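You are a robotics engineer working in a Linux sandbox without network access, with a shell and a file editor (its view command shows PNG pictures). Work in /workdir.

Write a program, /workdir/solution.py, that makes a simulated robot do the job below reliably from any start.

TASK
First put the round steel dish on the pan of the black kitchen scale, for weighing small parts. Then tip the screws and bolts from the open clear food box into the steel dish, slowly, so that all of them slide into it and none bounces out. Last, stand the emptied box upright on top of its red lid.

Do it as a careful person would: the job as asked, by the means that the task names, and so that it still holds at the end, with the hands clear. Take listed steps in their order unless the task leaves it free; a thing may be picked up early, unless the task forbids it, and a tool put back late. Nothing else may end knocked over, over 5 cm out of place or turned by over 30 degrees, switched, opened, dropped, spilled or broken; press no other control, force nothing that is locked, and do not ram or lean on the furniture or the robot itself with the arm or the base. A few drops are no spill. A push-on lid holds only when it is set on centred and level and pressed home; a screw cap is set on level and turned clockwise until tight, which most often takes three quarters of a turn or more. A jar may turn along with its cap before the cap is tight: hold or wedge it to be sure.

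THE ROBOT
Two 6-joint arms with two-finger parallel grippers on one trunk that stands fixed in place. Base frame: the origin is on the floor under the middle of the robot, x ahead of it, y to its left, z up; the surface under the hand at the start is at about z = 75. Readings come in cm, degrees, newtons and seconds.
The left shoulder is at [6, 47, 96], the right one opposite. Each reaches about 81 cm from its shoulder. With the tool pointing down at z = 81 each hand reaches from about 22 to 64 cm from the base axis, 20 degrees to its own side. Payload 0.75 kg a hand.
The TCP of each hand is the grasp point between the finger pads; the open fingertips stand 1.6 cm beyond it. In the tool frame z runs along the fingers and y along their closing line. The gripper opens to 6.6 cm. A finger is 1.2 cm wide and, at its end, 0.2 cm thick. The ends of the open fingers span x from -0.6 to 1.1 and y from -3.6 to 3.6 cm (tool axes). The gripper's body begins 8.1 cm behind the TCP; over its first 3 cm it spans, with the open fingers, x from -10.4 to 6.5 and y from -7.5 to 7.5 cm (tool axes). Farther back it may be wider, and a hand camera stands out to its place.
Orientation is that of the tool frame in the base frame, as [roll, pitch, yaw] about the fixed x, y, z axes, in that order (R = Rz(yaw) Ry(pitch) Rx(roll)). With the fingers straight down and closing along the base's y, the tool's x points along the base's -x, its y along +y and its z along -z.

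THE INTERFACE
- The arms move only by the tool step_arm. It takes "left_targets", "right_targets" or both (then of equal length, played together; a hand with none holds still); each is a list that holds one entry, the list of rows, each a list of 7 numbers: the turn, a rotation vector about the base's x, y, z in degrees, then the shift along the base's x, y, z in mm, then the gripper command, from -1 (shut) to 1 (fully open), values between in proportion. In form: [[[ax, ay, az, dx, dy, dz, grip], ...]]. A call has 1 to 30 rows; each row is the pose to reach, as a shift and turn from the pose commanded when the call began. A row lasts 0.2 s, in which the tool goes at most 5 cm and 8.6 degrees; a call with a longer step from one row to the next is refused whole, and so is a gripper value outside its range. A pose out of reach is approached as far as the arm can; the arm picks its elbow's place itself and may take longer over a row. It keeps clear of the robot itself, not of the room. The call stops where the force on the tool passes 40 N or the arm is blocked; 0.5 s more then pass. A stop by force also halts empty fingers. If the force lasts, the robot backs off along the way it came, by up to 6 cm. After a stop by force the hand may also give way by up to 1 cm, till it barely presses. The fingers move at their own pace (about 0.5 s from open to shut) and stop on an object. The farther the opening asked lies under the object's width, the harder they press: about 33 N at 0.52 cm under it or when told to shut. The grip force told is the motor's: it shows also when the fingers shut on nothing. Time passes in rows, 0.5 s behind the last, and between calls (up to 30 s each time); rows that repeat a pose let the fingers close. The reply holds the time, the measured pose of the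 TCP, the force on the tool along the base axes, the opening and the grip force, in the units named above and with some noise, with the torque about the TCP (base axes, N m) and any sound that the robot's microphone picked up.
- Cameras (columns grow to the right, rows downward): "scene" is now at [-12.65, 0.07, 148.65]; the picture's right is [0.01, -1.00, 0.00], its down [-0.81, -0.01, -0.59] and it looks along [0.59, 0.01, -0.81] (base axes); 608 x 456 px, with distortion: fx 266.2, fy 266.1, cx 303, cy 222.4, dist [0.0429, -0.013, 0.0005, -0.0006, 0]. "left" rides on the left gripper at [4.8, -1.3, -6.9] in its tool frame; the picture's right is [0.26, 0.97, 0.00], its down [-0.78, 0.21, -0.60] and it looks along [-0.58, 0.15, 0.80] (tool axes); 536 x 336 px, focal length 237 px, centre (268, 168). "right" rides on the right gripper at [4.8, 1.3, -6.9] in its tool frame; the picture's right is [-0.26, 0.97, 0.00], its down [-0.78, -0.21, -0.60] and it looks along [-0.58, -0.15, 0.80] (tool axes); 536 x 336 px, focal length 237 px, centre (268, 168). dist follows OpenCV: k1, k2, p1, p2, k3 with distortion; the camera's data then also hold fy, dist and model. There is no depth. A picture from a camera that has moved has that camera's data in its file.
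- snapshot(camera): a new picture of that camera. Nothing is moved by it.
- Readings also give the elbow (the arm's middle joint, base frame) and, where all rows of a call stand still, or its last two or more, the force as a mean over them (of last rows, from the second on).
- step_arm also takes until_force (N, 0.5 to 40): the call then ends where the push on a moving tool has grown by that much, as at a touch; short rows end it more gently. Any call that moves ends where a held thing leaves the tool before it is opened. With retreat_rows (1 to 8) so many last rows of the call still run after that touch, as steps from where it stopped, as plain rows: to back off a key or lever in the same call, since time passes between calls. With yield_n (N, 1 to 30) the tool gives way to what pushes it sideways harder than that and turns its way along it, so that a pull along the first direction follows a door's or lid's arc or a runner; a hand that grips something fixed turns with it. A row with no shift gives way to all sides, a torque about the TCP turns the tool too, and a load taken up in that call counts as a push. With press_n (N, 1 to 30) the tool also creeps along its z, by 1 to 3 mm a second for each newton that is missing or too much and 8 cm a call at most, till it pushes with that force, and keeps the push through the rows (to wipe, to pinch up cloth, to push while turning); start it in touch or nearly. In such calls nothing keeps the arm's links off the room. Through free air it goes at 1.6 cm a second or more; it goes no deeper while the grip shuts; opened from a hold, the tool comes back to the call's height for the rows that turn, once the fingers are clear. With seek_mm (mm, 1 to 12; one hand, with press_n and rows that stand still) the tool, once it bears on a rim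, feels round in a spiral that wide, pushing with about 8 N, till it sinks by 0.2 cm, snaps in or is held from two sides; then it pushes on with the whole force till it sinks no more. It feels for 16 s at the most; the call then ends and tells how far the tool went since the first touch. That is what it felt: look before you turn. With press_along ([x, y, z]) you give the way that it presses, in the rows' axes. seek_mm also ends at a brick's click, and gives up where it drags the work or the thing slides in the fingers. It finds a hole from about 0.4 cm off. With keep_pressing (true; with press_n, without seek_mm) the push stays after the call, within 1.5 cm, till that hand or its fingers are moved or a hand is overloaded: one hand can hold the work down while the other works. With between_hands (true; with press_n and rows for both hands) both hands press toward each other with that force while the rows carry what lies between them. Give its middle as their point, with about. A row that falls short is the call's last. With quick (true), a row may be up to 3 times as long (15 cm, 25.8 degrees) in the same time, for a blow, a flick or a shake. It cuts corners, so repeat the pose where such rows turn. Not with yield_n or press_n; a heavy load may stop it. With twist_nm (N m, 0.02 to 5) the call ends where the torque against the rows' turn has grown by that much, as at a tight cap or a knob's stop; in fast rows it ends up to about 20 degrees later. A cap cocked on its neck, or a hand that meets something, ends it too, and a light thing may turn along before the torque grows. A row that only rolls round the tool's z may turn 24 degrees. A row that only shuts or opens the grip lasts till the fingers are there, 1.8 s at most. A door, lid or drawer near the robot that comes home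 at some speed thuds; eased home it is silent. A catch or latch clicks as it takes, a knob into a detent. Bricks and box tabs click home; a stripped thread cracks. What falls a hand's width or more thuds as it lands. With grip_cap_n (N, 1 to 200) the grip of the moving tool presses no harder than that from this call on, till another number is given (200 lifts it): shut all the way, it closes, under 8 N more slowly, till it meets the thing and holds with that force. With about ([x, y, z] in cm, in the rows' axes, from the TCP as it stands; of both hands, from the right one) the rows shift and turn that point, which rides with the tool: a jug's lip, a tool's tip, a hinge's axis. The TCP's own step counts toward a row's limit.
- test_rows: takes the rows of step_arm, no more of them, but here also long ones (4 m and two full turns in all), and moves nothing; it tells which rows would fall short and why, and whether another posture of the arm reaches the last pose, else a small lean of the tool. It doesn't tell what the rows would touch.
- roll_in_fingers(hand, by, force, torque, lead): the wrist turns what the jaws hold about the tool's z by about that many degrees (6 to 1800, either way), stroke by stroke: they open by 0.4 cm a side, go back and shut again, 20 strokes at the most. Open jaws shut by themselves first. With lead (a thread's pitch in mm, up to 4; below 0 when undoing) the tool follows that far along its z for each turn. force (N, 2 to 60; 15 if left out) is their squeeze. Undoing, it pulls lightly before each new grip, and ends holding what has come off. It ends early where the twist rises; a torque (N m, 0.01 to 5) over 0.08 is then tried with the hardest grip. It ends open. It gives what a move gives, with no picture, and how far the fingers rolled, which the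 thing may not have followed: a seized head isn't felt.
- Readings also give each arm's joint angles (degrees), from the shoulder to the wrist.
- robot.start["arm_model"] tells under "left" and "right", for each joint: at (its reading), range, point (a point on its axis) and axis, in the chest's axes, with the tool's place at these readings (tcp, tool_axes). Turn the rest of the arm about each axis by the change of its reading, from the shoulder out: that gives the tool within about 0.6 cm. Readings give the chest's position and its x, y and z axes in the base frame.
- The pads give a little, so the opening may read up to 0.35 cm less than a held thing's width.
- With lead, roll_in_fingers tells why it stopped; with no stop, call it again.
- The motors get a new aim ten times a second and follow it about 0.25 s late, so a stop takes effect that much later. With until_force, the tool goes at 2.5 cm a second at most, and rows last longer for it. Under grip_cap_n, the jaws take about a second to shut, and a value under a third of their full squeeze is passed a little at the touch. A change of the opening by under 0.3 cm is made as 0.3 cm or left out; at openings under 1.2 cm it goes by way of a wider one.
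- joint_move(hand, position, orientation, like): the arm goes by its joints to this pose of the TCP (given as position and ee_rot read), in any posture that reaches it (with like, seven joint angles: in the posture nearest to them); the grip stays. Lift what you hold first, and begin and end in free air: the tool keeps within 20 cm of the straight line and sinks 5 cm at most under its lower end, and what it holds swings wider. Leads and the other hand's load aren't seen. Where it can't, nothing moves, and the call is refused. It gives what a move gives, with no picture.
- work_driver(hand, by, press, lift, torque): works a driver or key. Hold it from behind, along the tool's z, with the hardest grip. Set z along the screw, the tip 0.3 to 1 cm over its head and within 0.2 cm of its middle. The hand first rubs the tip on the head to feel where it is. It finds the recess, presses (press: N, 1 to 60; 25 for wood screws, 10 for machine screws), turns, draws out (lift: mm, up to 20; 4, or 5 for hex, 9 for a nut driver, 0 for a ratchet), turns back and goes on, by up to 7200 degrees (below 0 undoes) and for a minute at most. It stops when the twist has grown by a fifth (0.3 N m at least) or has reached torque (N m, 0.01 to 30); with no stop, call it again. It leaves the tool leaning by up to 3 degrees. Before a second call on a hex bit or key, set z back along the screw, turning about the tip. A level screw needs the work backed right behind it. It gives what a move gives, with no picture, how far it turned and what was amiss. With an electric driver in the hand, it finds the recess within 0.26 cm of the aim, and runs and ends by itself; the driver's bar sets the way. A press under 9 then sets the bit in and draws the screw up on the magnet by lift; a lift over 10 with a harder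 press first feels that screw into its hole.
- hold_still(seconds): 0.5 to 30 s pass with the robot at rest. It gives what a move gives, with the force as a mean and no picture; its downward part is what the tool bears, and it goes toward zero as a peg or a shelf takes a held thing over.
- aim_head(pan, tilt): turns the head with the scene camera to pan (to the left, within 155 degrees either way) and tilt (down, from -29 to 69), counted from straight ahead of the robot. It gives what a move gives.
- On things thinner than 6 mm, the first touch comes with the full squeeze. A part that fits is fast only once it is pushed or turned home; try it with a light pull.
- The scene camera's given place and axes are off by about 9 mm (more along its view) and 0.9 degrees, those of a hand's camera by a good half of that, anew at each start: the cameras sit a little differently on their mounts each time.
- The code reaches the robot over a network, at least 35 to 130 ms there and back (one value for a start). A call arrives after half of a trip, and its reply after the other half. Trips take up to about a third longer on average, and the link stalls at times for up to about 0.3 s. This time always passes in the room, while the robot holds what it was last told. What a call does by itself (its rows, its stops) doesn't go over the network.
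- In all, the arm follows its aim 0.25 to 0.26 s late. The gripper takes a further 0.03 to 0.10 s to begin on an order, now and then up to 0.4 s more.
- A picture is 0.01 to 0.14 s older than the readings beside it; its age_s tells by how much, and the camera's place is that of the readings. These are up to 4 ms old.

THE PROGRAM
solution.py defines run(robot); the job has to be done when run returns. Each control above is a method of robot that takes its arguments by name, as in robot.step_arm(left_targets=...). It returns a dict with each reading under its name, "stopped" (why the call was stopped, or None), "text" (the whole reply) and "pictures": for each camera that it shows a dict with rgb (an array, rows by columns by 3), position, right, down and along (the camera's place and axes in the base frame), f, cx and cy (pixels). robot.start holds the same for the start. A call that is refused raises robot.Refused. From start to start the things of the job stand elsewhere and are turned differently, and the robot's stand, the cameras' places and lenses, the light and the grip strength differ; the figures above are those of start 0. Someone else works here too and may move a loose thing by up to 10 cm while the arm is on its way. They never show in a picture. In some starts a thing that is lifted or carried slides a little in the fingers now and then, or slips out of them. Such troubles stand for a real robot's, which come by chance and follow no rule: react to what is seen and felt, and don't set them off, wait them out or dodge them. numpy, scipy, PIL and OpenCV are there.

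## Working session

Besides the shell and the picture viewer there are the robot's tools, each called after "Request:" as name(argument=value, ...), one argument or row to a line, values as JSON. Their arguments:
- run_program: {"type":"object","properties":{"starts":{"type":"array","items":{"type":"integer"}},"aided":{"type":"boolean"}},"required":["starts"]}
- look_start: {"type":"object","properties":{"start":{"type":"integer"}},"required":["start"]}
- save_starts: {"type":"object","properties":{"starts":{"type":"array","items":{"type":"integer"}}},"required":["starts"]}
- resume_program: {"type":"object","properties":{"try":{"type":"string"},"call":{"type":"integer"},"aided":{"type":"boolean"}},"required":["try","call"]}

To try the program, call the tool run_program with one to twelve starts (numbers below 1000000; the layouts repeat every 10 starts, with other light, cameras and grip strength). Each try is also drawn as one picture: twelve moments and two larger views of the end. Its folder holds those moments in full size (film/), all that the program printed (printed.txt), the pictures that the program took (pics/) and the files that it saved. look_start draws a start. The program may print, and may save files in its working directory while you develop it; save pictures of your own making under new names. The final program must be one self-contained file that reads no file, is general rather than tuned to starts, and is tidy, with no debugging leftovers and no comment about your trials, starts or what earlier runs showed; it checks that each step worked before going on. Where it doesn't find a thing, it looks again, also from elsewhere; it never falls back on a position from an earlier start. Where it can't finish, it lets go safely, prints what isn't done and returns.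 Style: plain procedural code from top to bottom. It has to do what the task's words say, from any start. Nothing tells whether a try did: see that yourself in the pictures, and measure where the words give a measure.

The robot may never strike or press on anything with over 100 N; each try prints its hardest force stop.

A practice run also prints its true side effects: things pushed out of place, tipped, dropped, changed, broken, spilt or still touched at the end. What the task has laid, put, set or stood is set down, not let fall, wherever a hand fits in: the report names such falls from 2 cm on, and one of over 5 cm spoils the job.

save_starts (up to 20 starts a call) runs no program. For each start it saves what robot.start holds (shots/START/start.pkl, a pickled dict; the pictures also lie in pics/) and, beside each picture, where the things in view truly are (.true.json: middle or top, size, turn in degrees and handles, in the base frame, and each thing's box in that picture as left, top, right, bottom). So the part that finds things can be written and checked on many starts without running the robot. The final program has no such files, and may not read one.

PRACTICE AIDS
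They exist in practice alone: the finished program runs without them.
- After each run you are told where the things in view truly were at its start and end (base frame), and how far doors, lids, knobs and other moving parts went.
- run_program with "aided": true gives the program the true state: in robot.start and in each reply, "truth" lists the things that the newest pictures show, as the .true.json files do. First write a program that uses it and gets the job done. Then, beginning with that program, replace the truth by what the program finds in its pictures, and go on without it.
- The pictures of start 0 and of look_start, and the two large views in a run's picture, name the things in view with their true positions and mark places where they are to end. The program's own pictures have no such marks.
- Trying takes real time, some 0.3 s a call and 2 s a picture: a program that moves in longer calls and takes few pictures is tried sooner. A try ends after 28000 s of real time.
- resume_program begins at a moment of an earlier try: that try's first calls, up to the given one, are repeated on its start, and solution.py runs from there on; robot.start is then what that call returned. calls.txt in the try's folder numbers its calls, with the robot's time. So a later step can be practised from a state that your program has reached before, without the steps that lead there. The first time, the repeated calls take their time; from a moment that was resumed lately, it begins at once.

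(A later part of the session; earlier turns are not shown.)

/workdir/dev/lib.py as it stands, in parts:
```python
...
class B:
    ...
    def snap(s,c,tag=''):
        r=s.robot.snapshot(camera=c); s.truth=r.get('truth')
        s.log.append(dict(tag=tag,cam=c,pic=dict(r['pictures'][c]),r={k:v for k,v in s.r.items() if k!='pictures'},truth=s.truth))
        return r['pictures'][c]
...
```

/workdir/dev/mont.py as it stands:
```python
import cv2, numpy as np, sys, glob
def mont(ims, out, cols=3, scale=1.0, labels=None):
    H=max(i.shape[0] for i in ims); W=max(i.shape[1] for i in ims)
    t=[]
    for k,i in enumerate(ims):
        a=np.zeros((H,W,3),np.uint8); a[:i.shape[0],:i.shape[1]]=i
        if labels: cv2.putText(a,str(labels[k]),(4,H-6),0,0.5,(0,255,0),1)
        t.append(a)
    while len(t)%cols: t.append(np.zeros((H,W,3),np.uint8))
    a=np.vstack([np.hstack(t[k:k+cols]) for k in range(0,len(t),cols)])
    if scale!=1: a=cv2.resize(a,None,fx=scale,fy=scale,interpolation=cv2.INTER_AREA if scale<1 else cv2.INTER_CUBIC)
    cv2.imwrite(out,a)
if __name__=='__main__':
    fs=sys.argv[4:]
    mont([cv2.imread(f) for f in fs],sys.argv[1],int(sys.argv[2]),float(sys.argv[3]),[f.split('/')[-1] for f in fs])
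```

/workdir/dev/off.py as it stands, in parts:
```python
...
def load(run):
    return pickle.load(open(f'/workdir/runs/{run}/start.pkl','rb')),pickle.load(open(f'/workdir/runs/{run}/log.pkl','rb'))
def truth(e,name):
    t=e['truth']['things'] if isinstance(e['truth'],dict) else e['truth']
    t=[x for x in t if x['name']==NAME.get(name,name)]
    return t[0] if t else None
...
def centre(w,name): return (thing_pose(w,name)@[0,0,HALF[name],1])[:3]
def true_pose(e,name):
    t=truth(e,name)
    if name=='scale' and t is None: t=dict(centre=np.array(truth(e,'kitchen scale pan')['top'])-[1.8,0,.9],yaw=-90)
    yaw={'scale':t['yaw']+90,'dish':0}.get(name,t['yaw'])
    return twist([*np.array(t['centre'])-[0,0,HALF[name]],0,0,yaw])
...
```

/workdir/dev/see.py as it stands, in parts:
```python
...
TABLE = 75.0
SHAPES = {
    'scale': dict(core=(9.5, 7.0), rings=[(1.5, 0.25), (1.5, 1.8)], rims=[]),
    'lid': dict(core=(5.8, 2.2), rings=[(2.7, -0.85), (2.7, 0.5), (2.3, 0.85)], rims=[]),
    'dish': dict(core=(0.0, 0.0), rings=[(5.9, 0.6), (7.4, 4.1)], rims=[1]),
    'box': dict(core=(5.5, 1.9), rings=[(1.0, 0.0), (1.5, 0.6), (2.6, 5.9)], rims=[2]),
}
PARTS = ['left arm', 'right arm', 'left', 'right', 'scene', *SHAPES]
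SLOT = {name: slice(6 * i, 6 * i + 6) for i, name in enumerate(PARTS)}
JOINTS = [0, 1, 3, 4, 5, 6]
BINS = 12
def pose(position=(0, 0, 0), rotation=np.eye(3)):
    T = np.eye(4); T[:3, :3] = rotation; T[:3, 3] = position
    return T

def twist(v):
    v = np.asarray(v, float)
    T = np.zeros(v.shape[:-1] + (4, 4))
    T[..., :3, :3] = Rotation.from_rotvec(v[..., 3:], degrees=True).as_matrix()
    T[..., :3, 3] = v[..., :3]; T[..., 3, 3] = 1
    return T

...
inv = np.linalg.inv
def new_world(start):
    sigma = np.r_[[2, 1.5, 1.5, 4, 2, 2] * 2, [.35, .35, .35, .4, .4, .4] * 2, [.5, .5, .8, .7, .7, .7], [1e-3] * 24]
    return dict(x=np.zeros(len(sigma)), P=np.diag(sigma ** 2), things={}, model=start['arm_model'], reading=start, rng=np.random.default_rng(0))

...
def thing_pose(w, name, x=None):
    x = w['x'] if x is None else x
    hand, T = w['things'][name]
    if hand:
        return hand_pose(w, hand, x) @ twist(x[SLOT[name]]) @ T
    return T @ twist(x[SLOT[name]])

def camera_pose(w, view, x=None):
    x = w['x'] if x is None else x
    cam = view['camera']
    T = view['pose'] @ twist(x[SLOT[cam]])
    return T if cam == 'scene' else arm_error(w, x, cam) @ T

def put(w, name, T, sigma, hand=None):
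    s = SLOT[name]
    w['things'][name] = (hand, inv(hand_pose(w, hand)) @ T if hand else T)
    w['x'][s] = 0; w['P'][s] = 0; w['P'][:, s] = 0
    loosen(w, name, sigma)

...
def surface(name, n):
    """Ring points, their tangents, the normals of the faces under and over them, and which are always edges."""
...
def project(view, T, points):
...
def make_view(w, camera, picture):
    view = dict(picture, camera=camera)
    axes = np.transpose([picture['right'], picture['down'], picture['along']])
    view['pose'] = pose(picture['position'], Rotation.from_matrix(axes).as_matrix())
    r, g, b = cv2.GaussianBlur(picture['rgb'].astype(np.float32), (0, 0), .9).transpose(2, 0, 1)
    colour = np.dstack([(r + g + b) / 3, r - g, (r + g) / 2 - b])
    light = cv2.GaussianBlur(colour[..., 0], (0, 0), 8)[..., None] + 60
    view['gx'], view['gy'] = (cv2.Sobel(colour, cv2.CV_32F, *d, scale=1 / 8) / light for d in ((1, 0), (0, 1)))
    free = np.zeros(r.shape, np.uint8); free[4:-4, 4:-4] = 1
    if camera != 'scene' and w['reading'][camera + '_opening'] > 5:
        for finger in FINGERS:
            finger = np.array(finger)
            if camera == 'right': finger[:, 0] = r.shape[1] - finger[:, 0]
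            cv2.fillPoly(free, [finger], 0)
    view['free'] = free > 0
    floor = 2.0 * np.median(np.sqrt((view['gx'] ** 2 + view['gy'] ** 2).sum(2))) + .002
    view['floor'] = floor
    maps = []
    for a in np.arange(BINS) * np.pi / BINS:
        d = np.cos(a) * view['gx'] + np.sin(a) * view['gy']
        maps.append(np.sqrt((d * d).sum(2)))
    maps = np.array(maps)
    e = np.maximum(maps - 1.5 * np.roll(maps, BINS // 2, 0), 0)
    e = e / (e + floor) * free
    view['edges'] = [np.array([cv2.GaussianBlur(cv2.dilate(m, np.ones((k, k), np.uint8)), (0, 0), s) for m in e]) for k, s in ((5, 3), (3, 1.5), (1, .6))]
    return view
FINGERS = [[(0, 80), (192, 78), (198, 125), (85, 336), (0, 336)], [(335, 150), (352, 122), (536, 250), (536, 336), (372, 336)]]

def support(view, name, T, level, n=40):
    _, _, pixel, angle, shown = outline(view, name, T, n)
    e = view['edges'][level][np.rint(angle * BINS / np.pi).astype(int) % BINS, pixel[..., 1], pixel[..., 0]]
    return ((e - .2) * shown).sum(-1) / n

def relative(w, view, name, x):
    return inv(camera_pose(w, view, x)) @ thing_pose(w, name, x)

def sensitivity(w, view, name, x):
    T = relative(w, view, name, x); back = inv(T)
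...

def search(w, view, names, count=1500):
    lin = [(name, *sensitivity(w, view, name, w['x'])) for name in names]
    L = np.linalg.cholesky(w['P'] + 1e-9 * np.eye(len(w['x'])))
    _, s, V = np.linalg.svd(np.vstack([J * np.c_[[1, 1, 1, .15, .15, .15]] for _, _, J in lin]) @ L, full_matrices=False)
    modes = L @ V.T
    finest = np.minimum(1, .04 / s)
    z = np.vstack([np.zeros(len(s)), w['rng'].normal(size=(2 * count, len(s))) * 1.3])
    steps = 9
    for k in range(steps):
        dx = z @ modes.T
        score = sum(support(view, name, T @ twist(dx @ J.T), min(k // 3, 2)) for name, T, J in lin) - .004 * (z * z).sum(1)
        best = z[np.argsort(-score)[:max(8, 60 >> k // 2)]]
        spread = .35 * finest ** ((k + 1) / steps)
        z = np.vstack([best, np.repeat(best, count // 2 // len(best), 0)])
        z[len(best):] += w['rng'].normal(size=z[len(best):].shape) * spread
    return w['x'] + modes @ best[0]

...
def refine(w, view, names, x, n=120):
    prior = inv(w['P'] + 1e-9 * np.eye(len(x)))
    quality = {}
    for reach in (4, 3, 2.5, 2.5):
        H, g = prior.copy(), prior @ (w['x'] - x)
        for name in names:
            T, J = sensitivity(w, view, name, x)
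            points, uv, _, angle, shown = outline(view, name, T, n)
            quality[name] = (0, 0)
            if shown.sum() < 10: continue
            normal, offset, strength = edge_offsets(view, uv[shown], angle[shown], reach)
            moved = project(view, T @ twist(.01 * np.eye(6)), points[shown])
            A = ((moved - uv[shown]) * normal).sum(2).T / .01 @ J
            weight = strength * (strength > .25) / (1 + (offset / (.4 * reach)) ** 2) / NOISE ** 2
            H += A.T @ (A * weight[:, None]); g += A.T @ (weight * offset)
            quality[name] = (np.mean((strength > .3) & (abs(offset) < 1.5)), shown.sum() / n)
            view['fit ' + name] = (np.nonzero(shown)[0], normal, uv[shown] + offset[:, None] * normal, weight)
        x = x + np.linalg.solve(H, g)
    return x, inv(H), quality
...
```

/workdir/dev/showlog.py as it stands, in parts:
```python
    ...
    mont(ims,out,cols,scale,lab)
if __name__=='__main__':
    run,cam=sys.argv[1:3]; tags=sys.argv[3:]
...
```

View /workdir/m.png

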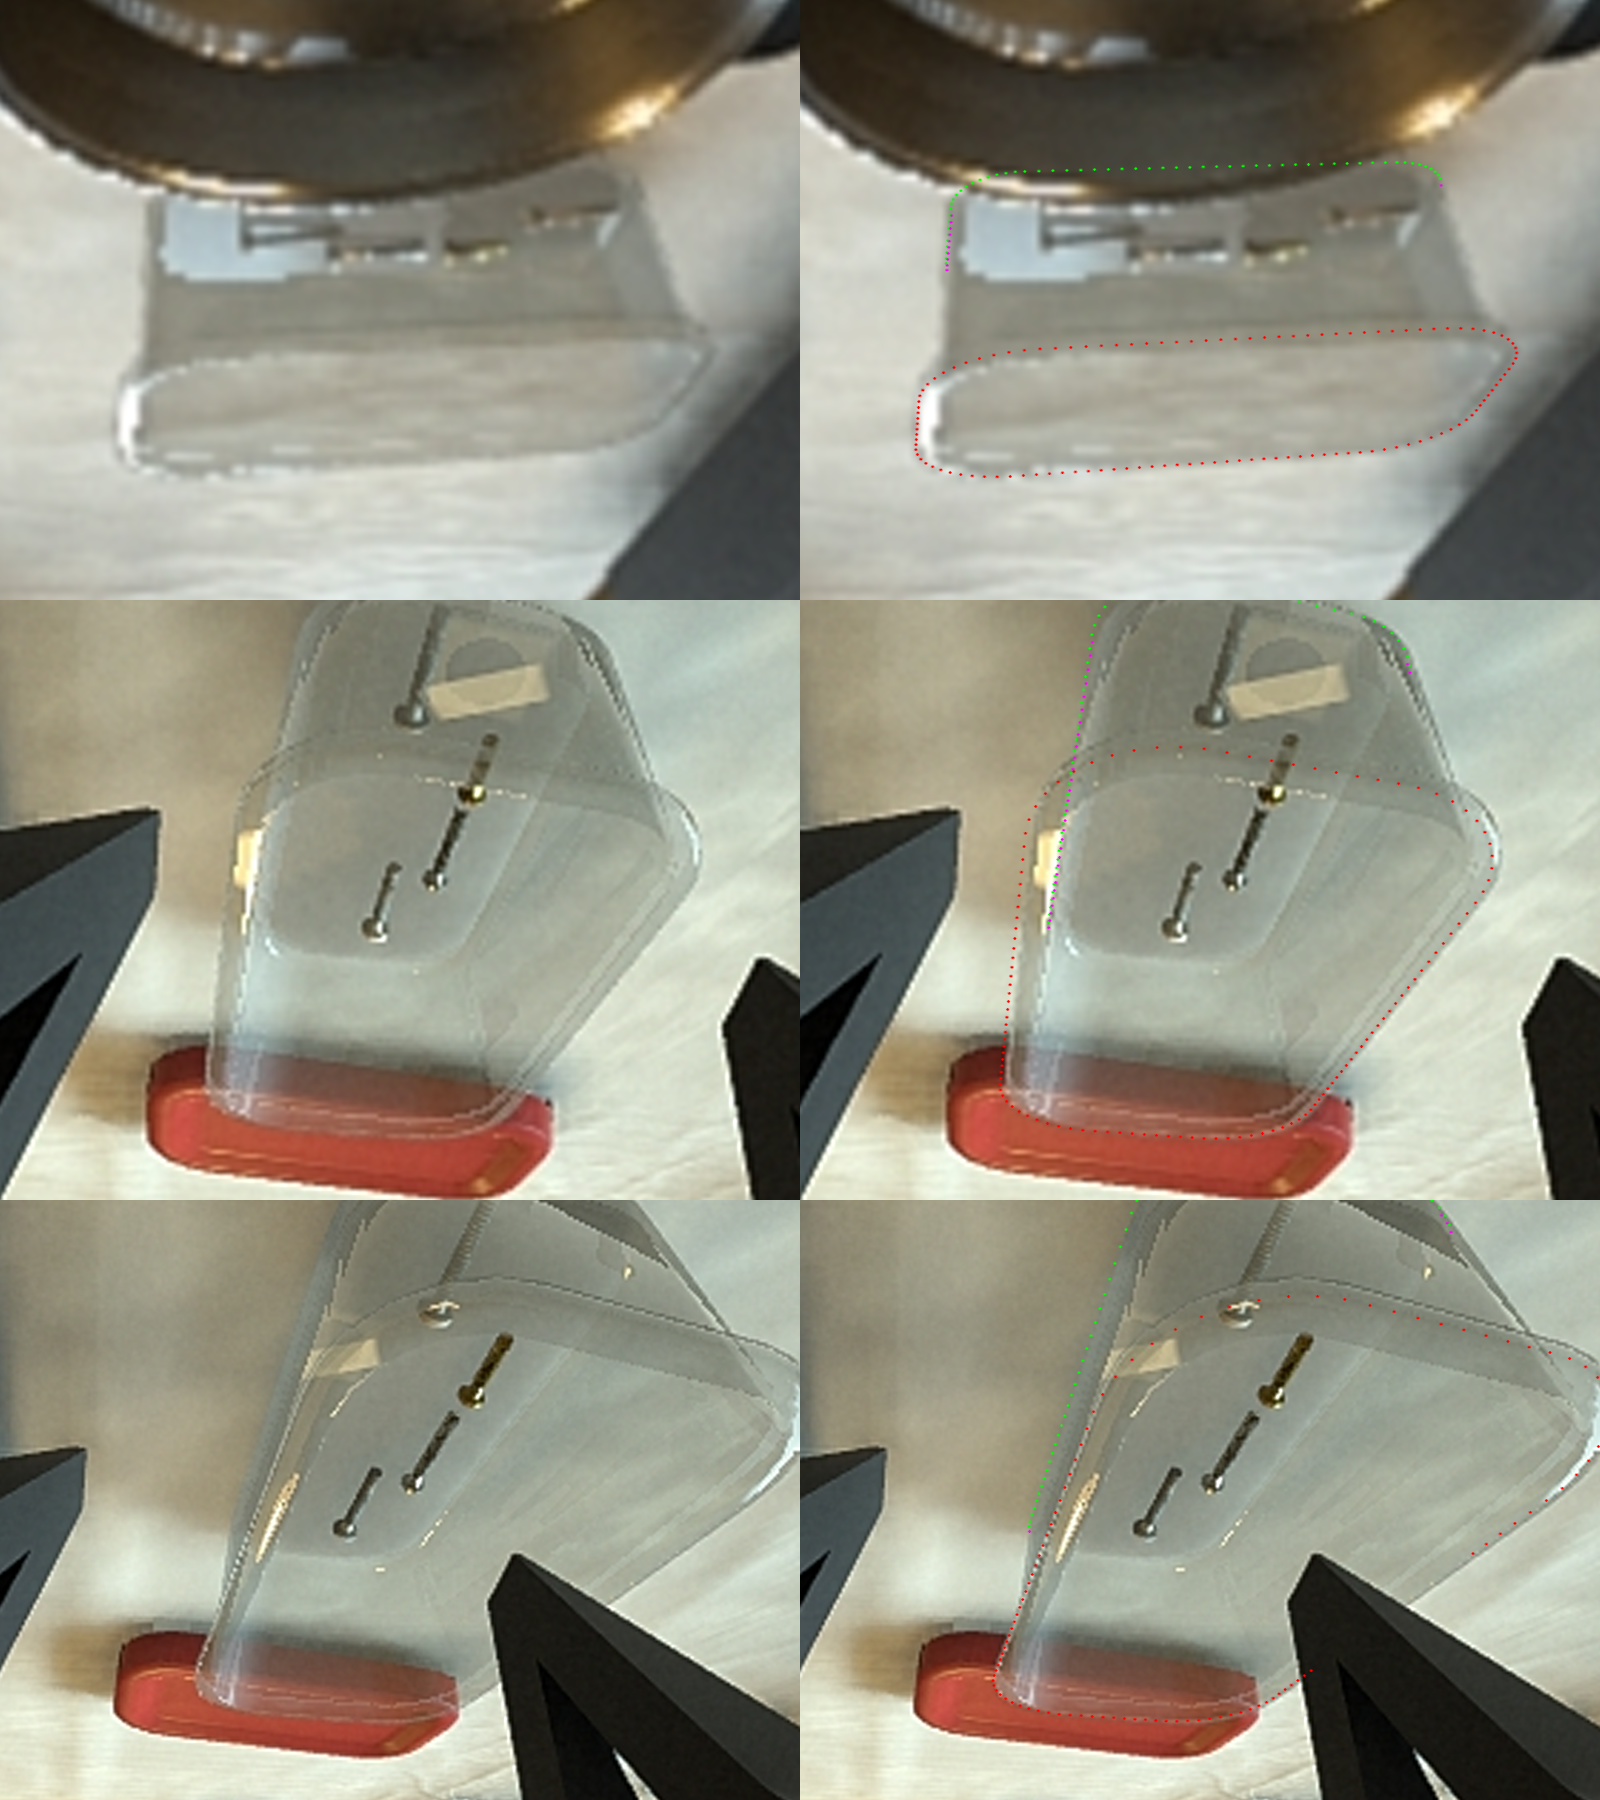

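```bash
cd /workdir/dev; python3 - <<'E'
import pickle
S=pickle.load(open('shapes.pkl','rb'))
S['box']=dict(core=(5.3,1.7),rings=[(1.7,0.2),(1.9,0.7),(2.3,6.0),(2.85,6.05),(2.85,5.6)],rims=[2])
pickle.dump(S,open('shapes.pkl','wb'))
E
R="007_start10 007_start13 007_start15 007_start16 007_start12 007_start14"; for i in 1 2 3 4; do python3 shapefit.py $R > /tmp/sf$i.txt; grep "^box.*step" /tmp/sf$i.txt; done; cat /tmp/sf4.txt
```

```text
box [5.36 1.76 1.77 0.4  1.81 0.3  2.25 6.14 2.74 6.06 2.76 5.73] step [ 0.04  0.04  0.05  0.13 -0.06 -0.27 -0.03  0.1  -0.07  0.01 -0.06  0.09]
box [5.36 1.78 1.75 0.29 1.77 0.27 2.26 6.22 2.74 6.07 2.75 5.8 ] step [-0.    0.01 -0.02 -0.07 -0.03 -0.02  0.    0.05 -0.    0.   -0.01  0.05]
box [5.35 1.78 1.67 0.32 1.77 0.27 2.28 6.29 2.75 6.11 2.76 5.88] step [-0.01  0.   -0.06  0.02 -0.    0.    0.01  0.05  0.    0.03  0.01  0.05]
box [5.35 1.79 1.69 0.36 1.79 0.33 2.29 6.31 2.75 6.1  2.77 5.92] step [ 0.    0.    0.01  0.02  0.02  0.04  0.01  0.01  0.   -0.01  0.01  0.03]
007_start10 f% [-0.01  0.71 -0.37] L [ 0.84  0.15 -0.38 -2.51  0.32 -2.29] [ 0.5  -0.22 -0.82  0.31  0.64  0.48] scene [-0.26  0.33 -0.36 -1.39 -0.5  -0.55] lid [-0.06  0.04  0.09]
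007_start13 f% [-0.68 -0.32 -1.02] L [-0.67 -0.38  0.49  2.22 -0.52  1.28] [ 0.15 -0.02 -0.83 -0.2   0.03 -0.08] scene [ 0.07  0.24 -1.05 -0.46  0.21 -0.07] lid [0.03 0.25 0.69]
007_start15 f% [-0.08 -0.63 -0.65] L [ 0.29  0.04 -0.14 -0.17  0.22  3.97] [ 0.26  0.07  0.89  0.04  0.12 -0.18] scene [-0.32 -0.28 -0.56  0.22  0.1   0.34] lid [0.03 0.47 0.69]
007_start16 f% [-0.04  0.6  -0.28] L [ 1.15  0.17 -0.15 -2.33 -0.81 -1.25] [ 0.15  0.57 -0.38  0.24  0.35  0.32] scene [-0.48 -0.5  -0.35 -0.3   0.74 -0.91] lid [-0.08 -0.45  0.28]
007_start12 f% [-0.17 -0.45  0.05] L [-0.12 -0.13 -0.55 -0.68  1.58  1.81] [-0.41  0.06  0.04  0.44 -0.15 -0.27] scene [ 0.09 -0.   -0.08  0.33  0.56 -0.1 ] lid [0.05 0.49 0.38]
007_start14 f% [-0.42 -0.69  0.55] L [ 0.91  0.3  -0.68 -2.04  1.02  3.46] [-0.    0.11  0.59 -0.1   0.07  0.07] scene [-0.25 -0.27  0.63  0.22 -0.22  0.54] lid [0.05 0.35 0.62]
scale [ 8.95  6.41  2.08 -0.14  1.99  1.77] step [ 0.   -0.   -0.01 -0.   -0.    0.01]
lid [ 5.38  1.77  3.1  -0.7   3.07  0.71  2.93  0.9 ] step [-0.    0.   -0.    0.01  0.01  0.   -0.01  0.01]
dish [-0.    0.    6.13  1.    7.38  4.23] step [-0.    0.    0.02  0.01  0.    0.  ]
box [5.35 1.79 1.69 0.36 1.79 0.33 2.29 6.31 2.75 6.1  2.77 5.92] step [ 0.    0.    0.01  0.02  0.02  0.04  0.01  0.01  0.   -0.01  0.01  0.03]
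('box', 0, False) 481 found 0.86 med 0.00 mad 0.50 | ('box', 1, False) 2354 found 0.89 med 0.00 mad 0.75 | ('box', 1, True) 337 found 0.99 med 0.25 mad 0.50 | ('box', 2, False) 5256 found 0.89 med 0.25 mad 0.75 | ('box', 2, True) 720 found 0.79 med 0.50 mad 0.75 | ('box', 3, False) 2164 found 0.95 med 0.00 mad 0.50 | ('box', 3, True) 361 found 0.78 med -0.25 mad 0.50 | ('box', 4, False) 2339 found 0.89 med -0.50 mad 1.25 | ('box', 4, True) 359 found 0.79 med -0.25 mad 1.00 | ('dish', 0, False) 355 found 0.98 med 0.00 mad 0.25 | ('dish', 0, True) 182 found 0.89 med -1.00 mad 1.00 | ('dish', 1, False) 2389 found 0.96 med 0.00 mad 0.50 | ('dish', 1, True) 720 found 0.89 med 0.00 mad 0.25 | ('lid', 0, False) 2235 found 0.94 med 0.00 mad 0.25 | ('lid', 0, True) 353 found 1.00 med -0.25 mad 0.25 | ('lid', 1, False) 511 found 0.98 med 0.00 mad 0.25 | ('lid', 1, True) 119 found 1.00 med 0.25 mad 0.25 | ('lid', 2, False) 2366 found 0.97 med 0.00 mad 0.25 | ('lid', 2, True) 248 found 1.00 med 0.00 mad 0.25 | ('scale', 0, False) 1368 found 0.98 med 0.00 mad 0.75 | ('scale', 0, True) 212 found 0.74 med 0.00 mad 1.50 | ('scale', 1, False) 2547 found 0.96 med 0.00 mad 0.25 | ('scale', 1, True) 508 found 1.00 med 0.00 mad 0.00 | 
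```

```bash
cd /workdir/dev; python3 - <<'E'
s=open('see.py').read()
a=s.index("SHAPES = {"); b=s.index("PARTS =")
s=s[:a]+'''SHAPES = {
    'scale': dict(core=(8.95, 6.45), rings=[(2.05, 0.0), (2.0, 1.77)], rims=[]),
    'lid': dict(core=(5.38, 1.77), rings=[(3.08, -0.7), (3.0, 0.82)], rims=[]),
    'dish': dict(core=(0.0, 0.0), rings=[(6.1, 1.0), (7.38, 4.2)], rims=[1]),
    'box': dict(core=(5.35, 1.78), rings=[(1.78, 0.3), (2.3, 6.05), (2.76, 6.07), (2.78, 5.65)], rims=[1]),
    'display': dict(core=(1.2, 3.0), rings=[(0.1, 0.0)], rims=[0]),
}
'''+s[b:]
s=s.replace("'scene', *SHAPES]","'scene', 'scale', 'lid', 'dish', 'box']")
s=s.replace("    view['floor'] = floor\n","""    view['floor'] = floor
    grey = colour[..., 0]
    tints = {'scale': grey < .5 * np.percentile(grey, 70), 'lid': r > 1.45 * g + 10}
    view['tint'] = {name: cv2.dilate(m.astype(np.uint8), np.ones((7, 7), np.uint8)) for name, m in tints.items()}
""")
s=s.replace("    return ((e - .2) * shown).sum(-1) / n","""    if name in view['tint']:
        e = e * view['tint'][name][pixel[..., 1], pixel[..., 0]]
    return ((e - .2) * shown).sum(-1) / n""")
s=s.replace("quality[name] = (np.mean((strength > .3) & (abs(offset) < 1.5)), shown.sum() / n)","quality[name] = (np.mean((strength > .45) & (abs(offset) < 1.2)), shown.sum() / n, support(view,name,T,2,n)/shown.sum()*n)").replace("quality[name] = (0, 0)","quality[name] = (0, 0, 0)")
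s=s.replace("    z = np.vstack([np.zeros(len(s)), w['rng'].normal(size=(2 * count, len(s))) * 1.3])","    z = np.vstack([np.zeros(len(s)), w['rng'].normal(size=(count, len(s))) * 1.3])").replace("count // 2 // len(best)","800 // len(best)").replace("count=1500","count=3000")
s+='''
def hide(w, view, name, margin=3):
    uv = project(view, relative(w, view, name, w['x']), surface(name, 40)[0])
    mask = np.zeros(view['free'].shape, np.uint8)
    cv2.fillConvexPoly(mask, cv2.convexHull(np.rint(uv).astype(np.int32)), 1)
    view['free'] = view['free'] & (cv2.dilate(mask, np.ones((margin, margin), np.uint8)) == 0)
'''
open('see.py','w').write(s)
E
cat > t6.py <<'E'
from off import *
import json,copy
REST={'scale':(0,.02,.1),'lid':(1.3,.2,2.5),'dish':(0,.02,.1),'box':(0,.02,.1)}
def survey(w,view,name):
    z,sz,st=REST[name]
    put(w,name,pose([38,0,TABLE+z]),[11,20,1e-3,1e-3,1e-3,50 if name!='dish' else 1e-3])
    P=w['P'].copy(); w['P'][:30]=0; w['P'][:,:30]=0
    x=search(w,view,[name],count=25000); w['P']=P
    T=thing_pose(w,name,x); put(w,name,T,[2,2,sz,st,st,10 if name!='dish' else 1e-3])
    w['x'],w['P'],q=refine(w,view,[name],w['x'])
    return q[name]
if __name__=='__main__':
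  for s in range(20):
    st=pickle.load(open(f'/workdir/shots/{s}/start.pkl','rb')); w=new_world(st)
    e=dict(truth=json.load(open(f'/workdir/shots/{s}/pics/000_scene.true.json')))
    view=make_view(w,'scene',st['pictures']['scene']); o=[]; t=time.time()
    for n in ('scale','lid','dish','box'):
        q=survey(w,view,n); hide(w,view,n); tr=truth(e,n)
        o.append(f"{n} {(centre(w,n)-tr['centre'])[:2].round(1) if tr else None} {np.round(q,2)}")
    print(s,*o,round(time.time()-t,1))
E
python3 - <<'E'
from t6 import *
for run in ['006_start%d'%i for i in (7,8,9,11)]+['007_start%d'%i for i in (10,12,13,14,15,16)]:
    L=pickle.load(open(f'/workdir/runs/{run}/log.pkl','rb')); st=pickle.load(open('/workdir/shots/0/start.pkl','rb'))
    w=new_world(st); e=L[0]; view=make_view(w,'scene',e['pic']); o=[]; t=time.time()
    for n in ('scale','lid','dish','box'):
        q=survey(w,view,n); hide(w,view,n); tr=true_pose(e,n)
        o.append(f"{n} {(thing_pose(w,n)-tr)[:2,3].round(1)} {np.round(q,2)}")
    q=survey(w,view,'box'); q2=survey(w,view,'dish')
    print(run[9:],*o,'| false',np.round(q,2),np.round(q2,2),round(time.time()-t,1))
E
```

```text
7 scale [ 1.8 -0.6] [1.   1.   0.42] lid [ 1.2 -0.7] [0.99 1.   0.62] dish [ 1.5 -1.1] [0.68 1.29 0.38] box [ 40.  -64.3] [0.39 2.48 0.18] | false [0.42 2.48 0.2 ] [0.42 1.37 0.26] 3.0
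8 scale [ 1.6 -0.2] [1.   1.   0.64] lid [ 1.3 -0.3] [1.   1.   0.69] dish [ 47.9 -12.1] [0.44 1.38 0.3 ] box [24.2 63. ] [0.31 2.48 0.2 ] | false [0.41 2.48 0.22] [0.78 1.26 0.47] 2.3
9 scale [ 3.8 -1.2] [1.   1.   0.57] lid [ 3.4 -1.3] [1.   1.   0.66] dish [ 3.1 -1.8] [0.71 1.25 0.4 ] box [ 43.5 -65.5] [0.4  2.48 0.24] | false [0.47 2.48 0.27] [0.34 1.37 0.31] 2.6
11 scale [1.1 0.4] [1.   1.   0.53] lid [0.6 0.4] [1.   1.   0.68] dish [0.3 0.1] [0.83 1.26 0.47] box [ 38.7 -63. ] [0.53 2.48 0.29] | false [0.44 2.48 0.29] [0.32 1.37 0.35] 2.6
10 scale [ 4.1 -0.8] [1.   1.   0.41] lid [ 4.2 -1.1] [1.   1.   0.69] dish [ 2.7 -1.2] [0.73 1.28 0.46] box [ 36.5 -65.1] [0.41 2.48 0.32] | false [0.45 2.48 0.29] [0.32 1.37 0.39] 2.6
12 scale [2.2 0.7] [1.   1.   0.57] lid [1.7 0.7] [1.   1.   0.62] dish [1.6 0.5] [0.74 1.28 0.33] box [ 40.9 -62.8] [0.47 2.48 0.26] | false [0.4  2.48 0.21] [0.36 1.36 0.22] 2.5
13 scale [3.9 0.4] [1.   1.   0.52] lid [3.9 0.4] [1.   1.   0.68] dish [47.7 11.6] [0.29 1.37 0.36] box [ 46.8 -65.1] [0.42 2.48 0.24] | false [0.4  2.48 0.22] [0.59 1.22 0.37] 2.6
14 scale [ 1.2 -0.5] [1.   1.   0.56] lid [ 0.8 -0.7] [1.  1.  0.7] dish [ 0.7 -0.8] [0.75 1.27 0.47] box [ 39.9 -64.4] [0.45 2.48 0.29] | false [0.44 2.48 0.29] [0.38 1.37 0.33] 2.7
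15 scale [ 2.8 -0.2] [1.  1.  0.6] lid [ 2.3 -0.3] [1.   1.   0.66] dish [ 2.1 -0.3] [0.83 1.25 0.42] box [ 42. -64.] [0.41 2.48 0.25] | false [0.47 2.25 0.31] [0.42 1.36 0.24] 2.7
16 scale [2.6 0.8] [0.98 1.   0.54] lid [2.5 0.5] [1.   1.   0.65] dish [ 1.7 -0.1] [0.8  1.27 0.46] box [ 35.7 -63.1] [0.43 2.48 0.29] | false [0.47 2.48 0.26] [0.37 1.37 0.29] 2.7
```

```bash
cd /workdir/dev; python3 - <<'E'
s=open('see.py').read()
a=s.index("    floor = 2.0"); b=s.index("    return view\nFINGERS")
s=s[:a]+'''    maps = []
    for a in np.arange(BINS) * np.pi / BINS:
        c, s = np.cos(a), np.sin(a)
        v, u = np.mgrid[-6:7, -6:7]
        streak = np.exp(-.5 * ((c * u + s * v) / .5) ** 2 - .5 * ((c * v - s * u) / LONG) ** 2)
        d = cv2.filter2D(c * view['gx'] + s * view['gy'], -1, streak / streak.sum())
        maps.append(np.sqrt((d * d).sum(2)))
    maps = np.array(maps)
    view['floor'] = floor = FL * np.median(maps) + .002
    grey = colour[..., 0]
    tints = {'scale': grey < .5 * np.percentile(grey, 70), 'lid': r > 1.45 * g + 10}
    view['tint'] = {name: cv2.dilate(m.astype(np.uint8), np.ones((7, 7), np.uint8)) for name, m in tints.items()}
    e = np.maximum(maps - 1.5 * np.roll(maps, BINS // 2, 0), 0)
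    e = e / (e + floor) * free
    clutter = cv2.GaussianBlur(e.mean(0), (0, 0), 6)
    view['edges'] = []
    for k, s in ((5, 2.5), (3, 1.3), (1, .5)):
        m = np.array([cv2.GaussianBlur(cv2.dilate(m, np.ones((k, k), np.uint8)), (0, 0), s) for m in e])
        view['edges'].append(m - cv2.GaussianBlur(m.mean(0), (0, 0), 8))
'''+s[b:]
s=s.replace("((e - .2) * shown)","(e * shown)")
s=s.replace("[.5, .5, .8, .7, .7, .7]","[.5, .5, .8, 1.3, .8, .8]").replace("[.35, .35, .35, .4, .4, .4]","[.35, .35, .6, .4, .4, .4]").replace("[2, 1.5, 1.5, 4, 2, 2]","[1.5, 1, 1, 3.5, 2, 3]")
s+="LONG=2.5\nFL=4\n"
open('see.py','w').write(s)
E
cat > t7.py <<'E'
from t6 import *
from scipy.optimize import minimize
def cases():
    for run in ['006_start%d'%i for i in (7,8,9,11)]+['007_start%d'%i for i in (10,12,13,14,15,16)]:
        yield run[4:],pickle.load(open(f'/workdir/runs/{run}/log.pkl','rb'))[0]
st=pickle.load(open('/workdir/shots/0/start.pkl','rb'))
ims=[]
for nm,e in cases():
    w=new_world(st); view=make_view(w,'scene',e['pic']); o=[]
    for n in ('scale','lid'): survey(w,view,n); hide(w,view,n)
    for n in ('dish','box'):
        g=np.array(np.meshgrid(np.arange(15,65,1.),np.arange(-50,50,1.),[75],[0],[0],[0] if n=='dish' else np.arange(-90,90,15))).reshape(6,-1).T
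        C=inv(camera_pose(w,view)); out=[]
        for lev in (0,1):
            sc=np.concatenate([support(view,n,C@twist(g[i:i+5000]),lev,32) for i in range(0,len(g),5000)])
            near=np.linalg.norm(g[:,:2]-true_pose(e,n)[:2,3],axis=1)<7
            out.append(f"{sc[near].max():.2f}/{sc[~near].max():.2f}")
        o.append(f"{n} {out} {g[~near][sc[~near].argmax()][[0,1,5]]}")
    print(nm,*o,round(view['floor'],4))
    ims.append(np.clip(view['edges'][2].max(0)*300,0,255).astype(np.uint8)[120:380,120:480,None].repeat(3,2))
mont(ims[:6],'/workdir/m.png',3,1.4)
E
python3 t7.py
```

```text
start7 dish ['0.49/0.33', '0.55/0.32'] [57. 21.  0.] box ['0.56/0.64', '0.65/0.68'] [ 54. -42. -75.] 0.0243
start8 dish ['0.51/0.33', '0.60/0.33'] [ 56. -18.   0.] box ['0.73/0.72', '0.86/0.83'] [ 49. -37. -75.] 0.0181
start9 dish ['0.50/0.33', '0.57/0.34'] [ 58. -23.   0.] box ['0.70/0.66', '0.83/0.75'] [ 51. -43. -75.] 0.0189
start11 dish ['0.54/0.35', '0.62/0.34'] [56. 22.  0.] box ['0.70/0.71', '0.81/0.77'] [ 53. -41. -75.] 0.0168
start10 dish ['0.50/0.35', '0.56/0.36'] [58. 21.  0.] box ['0.63/0.74', '0.74/0.80'] [ 35. -27.  30.] 0.0162
start12 dish ['0.50/0.29', '0.58/0.33'] [ 57. -17.   0.] box ['0.67/0.61', '0.74/0.65'] [ 56. -18.  75.] 0.026
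start13 dish ['0.51/0.33', '0.58/0.33'] [54. 27.  0.] box ['0.63/0.70', '0.73/0.81'] [ 51. -32. -75.] 0.0185
start14 dish ['0.53/0.34', '0.59/0.33'] [ 61. -21.   0.] box ['0.74/0.73', '0.87/0.77'] [ 53. -43. -75.] 0.0171
start15 dish ['0.50/0.31', '0.57/0.34'] [ 57. -17.   0.] box ['0.73/0.67', '0.85/0.76'] [ 51. -38. -75.] 0.0192
start16 dish ['0.55/0.35', '0.63/0.36'] [57. 17.  0.] box ['0.74/0.66', '0.88/0.73'] [ 60. -24.  60.] 0.0193
```

View /workdir/m.png

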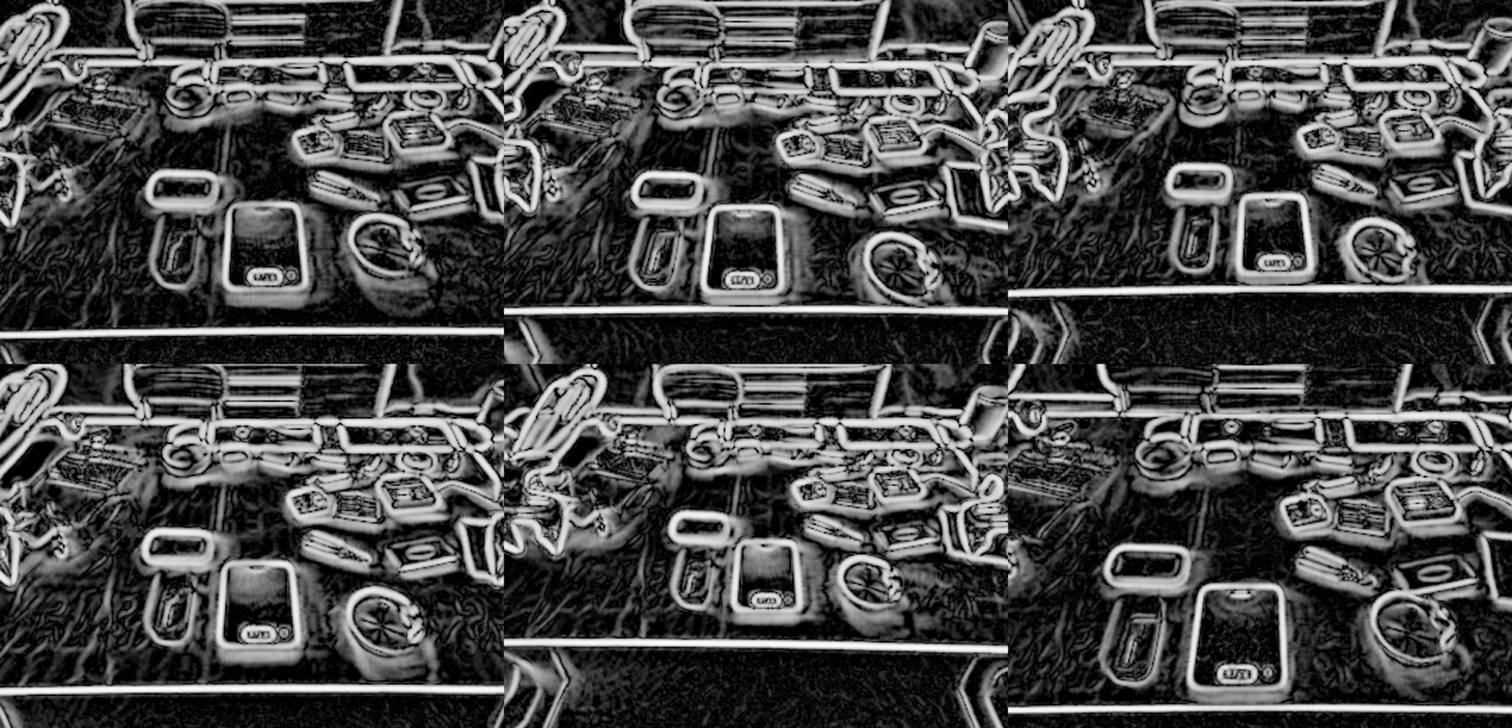

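```bash
cd /workdir/dev; python3 - <<'E'
s=open('see.py').read()
a=s.index("    maps = []\n"); b=s.index("    return view\nFINGERS")
s=s[:a]+'''    v, u = np.mgrid[-6:7, -6:7]
    maps, crests = [], []
    for a in np.arange(BINS) * np.pi / BINS:
        across, along = np.cos(a) * u + np.sin(a) * v, np.cos(a) * v - np.sin(a) * u
        streak = np.exp(-.5 * (across / .5) ** 2 - .5 * (along / LONG) ** 2)
        d = cv2.filter2D(np.cos(a) * view['gx'] + np.sin(a) * view['gy'], -1, streak / streak.sum())
        maps.append(np.sqrt((d * d).sum(2)))
        crests.append(maps[-1] >= .9 * cv2.dilate(maps[-1], np.uint8((abs(across) < 2.3) & (abs(along) < .6))))
    maps = np.array(maps)
    view['floor'] = floor = FL * np.median(maps) + .002
    grey = colour[..., 0]
    tints = {'scale': grey < .5 * np.percentile(grey, 70), 'lid': r > 1.45 * g + 10}
    view['tint'] = {name: cv2.dilate(m.astype(np.uint8), np.ones((7, 7), np.uint8)) for name, m in tints.items()}
    e = np.maximum(maps - 1.5 * np.roll(maps, BINS // 2, 0), 0)
    e = e / (e + floor) * crests * free * (maps > .8 * maps.max(0))
    view['edges'] = []
    for k, s in ((7, 2), (3, 1.3), (2, .6)):
        disc = cv2.getStructuringElement(cv2.MORPH_ELLIPSE, (k | 1, k | 1))
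        m = np.array([cv2.GaussianBlur(cv2.dilate(m, disc), (0, 0), s) for m in e])
        view['edges'].append(m - cv2.GaussianBlur(m.mean(0), (0, 0), 8))
'''+s[b:]
open('see.py','w').write(s)
E
sed -i 's/for lev in (0,1)/for lev in (0,1,2)/' t7.py; python3 t7.py
```

```text
start7 dish ['0.56/0.30', '0.43/0.24', '0.51/0.29'] [ 61. -21.   0.] box ['0.62/0.72', '0.49/0.63', '0.57/0.74'] [ 61. -23.  75.] 0.0243
start8 dish ['0.61/0.32', '0.48/0.26', '0.57/0.30'] [ 58. -15.   0.] box ['0.85/0.86', '0.75/0.65', '0.89/0.71'] [ 56. -18.  75.] 0.0181
start9 dish ['0.59/0.35', '0.45/0.27', '0.57/0.29'] [ 59. -21.   0.] box ['0.78/0.78', '0.65/0.63', '0.81/0.71'] [ 57. -26.  60.] 0.0189
start11 dish ['0.63/0.31', '0.50/0.26', '0.61/0.32'] [ 62. -20.   0.] box ['0.78/0.80', '0.65/0.65', '0.79/0.73'] [ 59. -25.  60.] 0.0168
start10 dish ['0.57/0.30', '0.48/0.27', '0.63/0.31'] [39. 15.  0.] box ['0.78/0.78', '0.65/0.67', '0.77/0.77'] [ 63. -23.  75.] 0.0162
start12 dish ['0.59/0.31', '0.49/0.20', '0.61/0.23'] [ 59. -14.   0.] box ['0.68/0.69', '0.54/0.58', '0.66/0.67'] [ 56. -18.  75.] 0.026
start13 dish ['0.58/0.33', '0.40/0.23', '0.43/0.26'] [60. -9.  0.] box ['0.76/0.83', '0.65/0.66', '0.81/0.74'] [ 58. -13.  75.] 0.0185
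start14 dish ['0.64/0.32', '0.45/0.25', '0.55/0.30'] [ 63. -20.   0.] box ['0.83/0.79', '0.69/0.65', '0.80/0.75'] [ 61. -21.  75.] 0.0171
start15 dish ['0.59/0.33', '0.47/0.27', '0.58/0.32'] [ 59. -16.   0.] box ['0.83/0.82', '0.63/0.63', '0.75/0.76'] [ 58. -18.  60.] 0.0192
start16 dish ['0.63/0.34', '0.53/0.28', '0.66/0.31'] [ 63. -20.   0.] box ['0.79/0.76', '0.68/0.68', '0.83/0.80'] [ 62. -22.  60.] 0.0193
```

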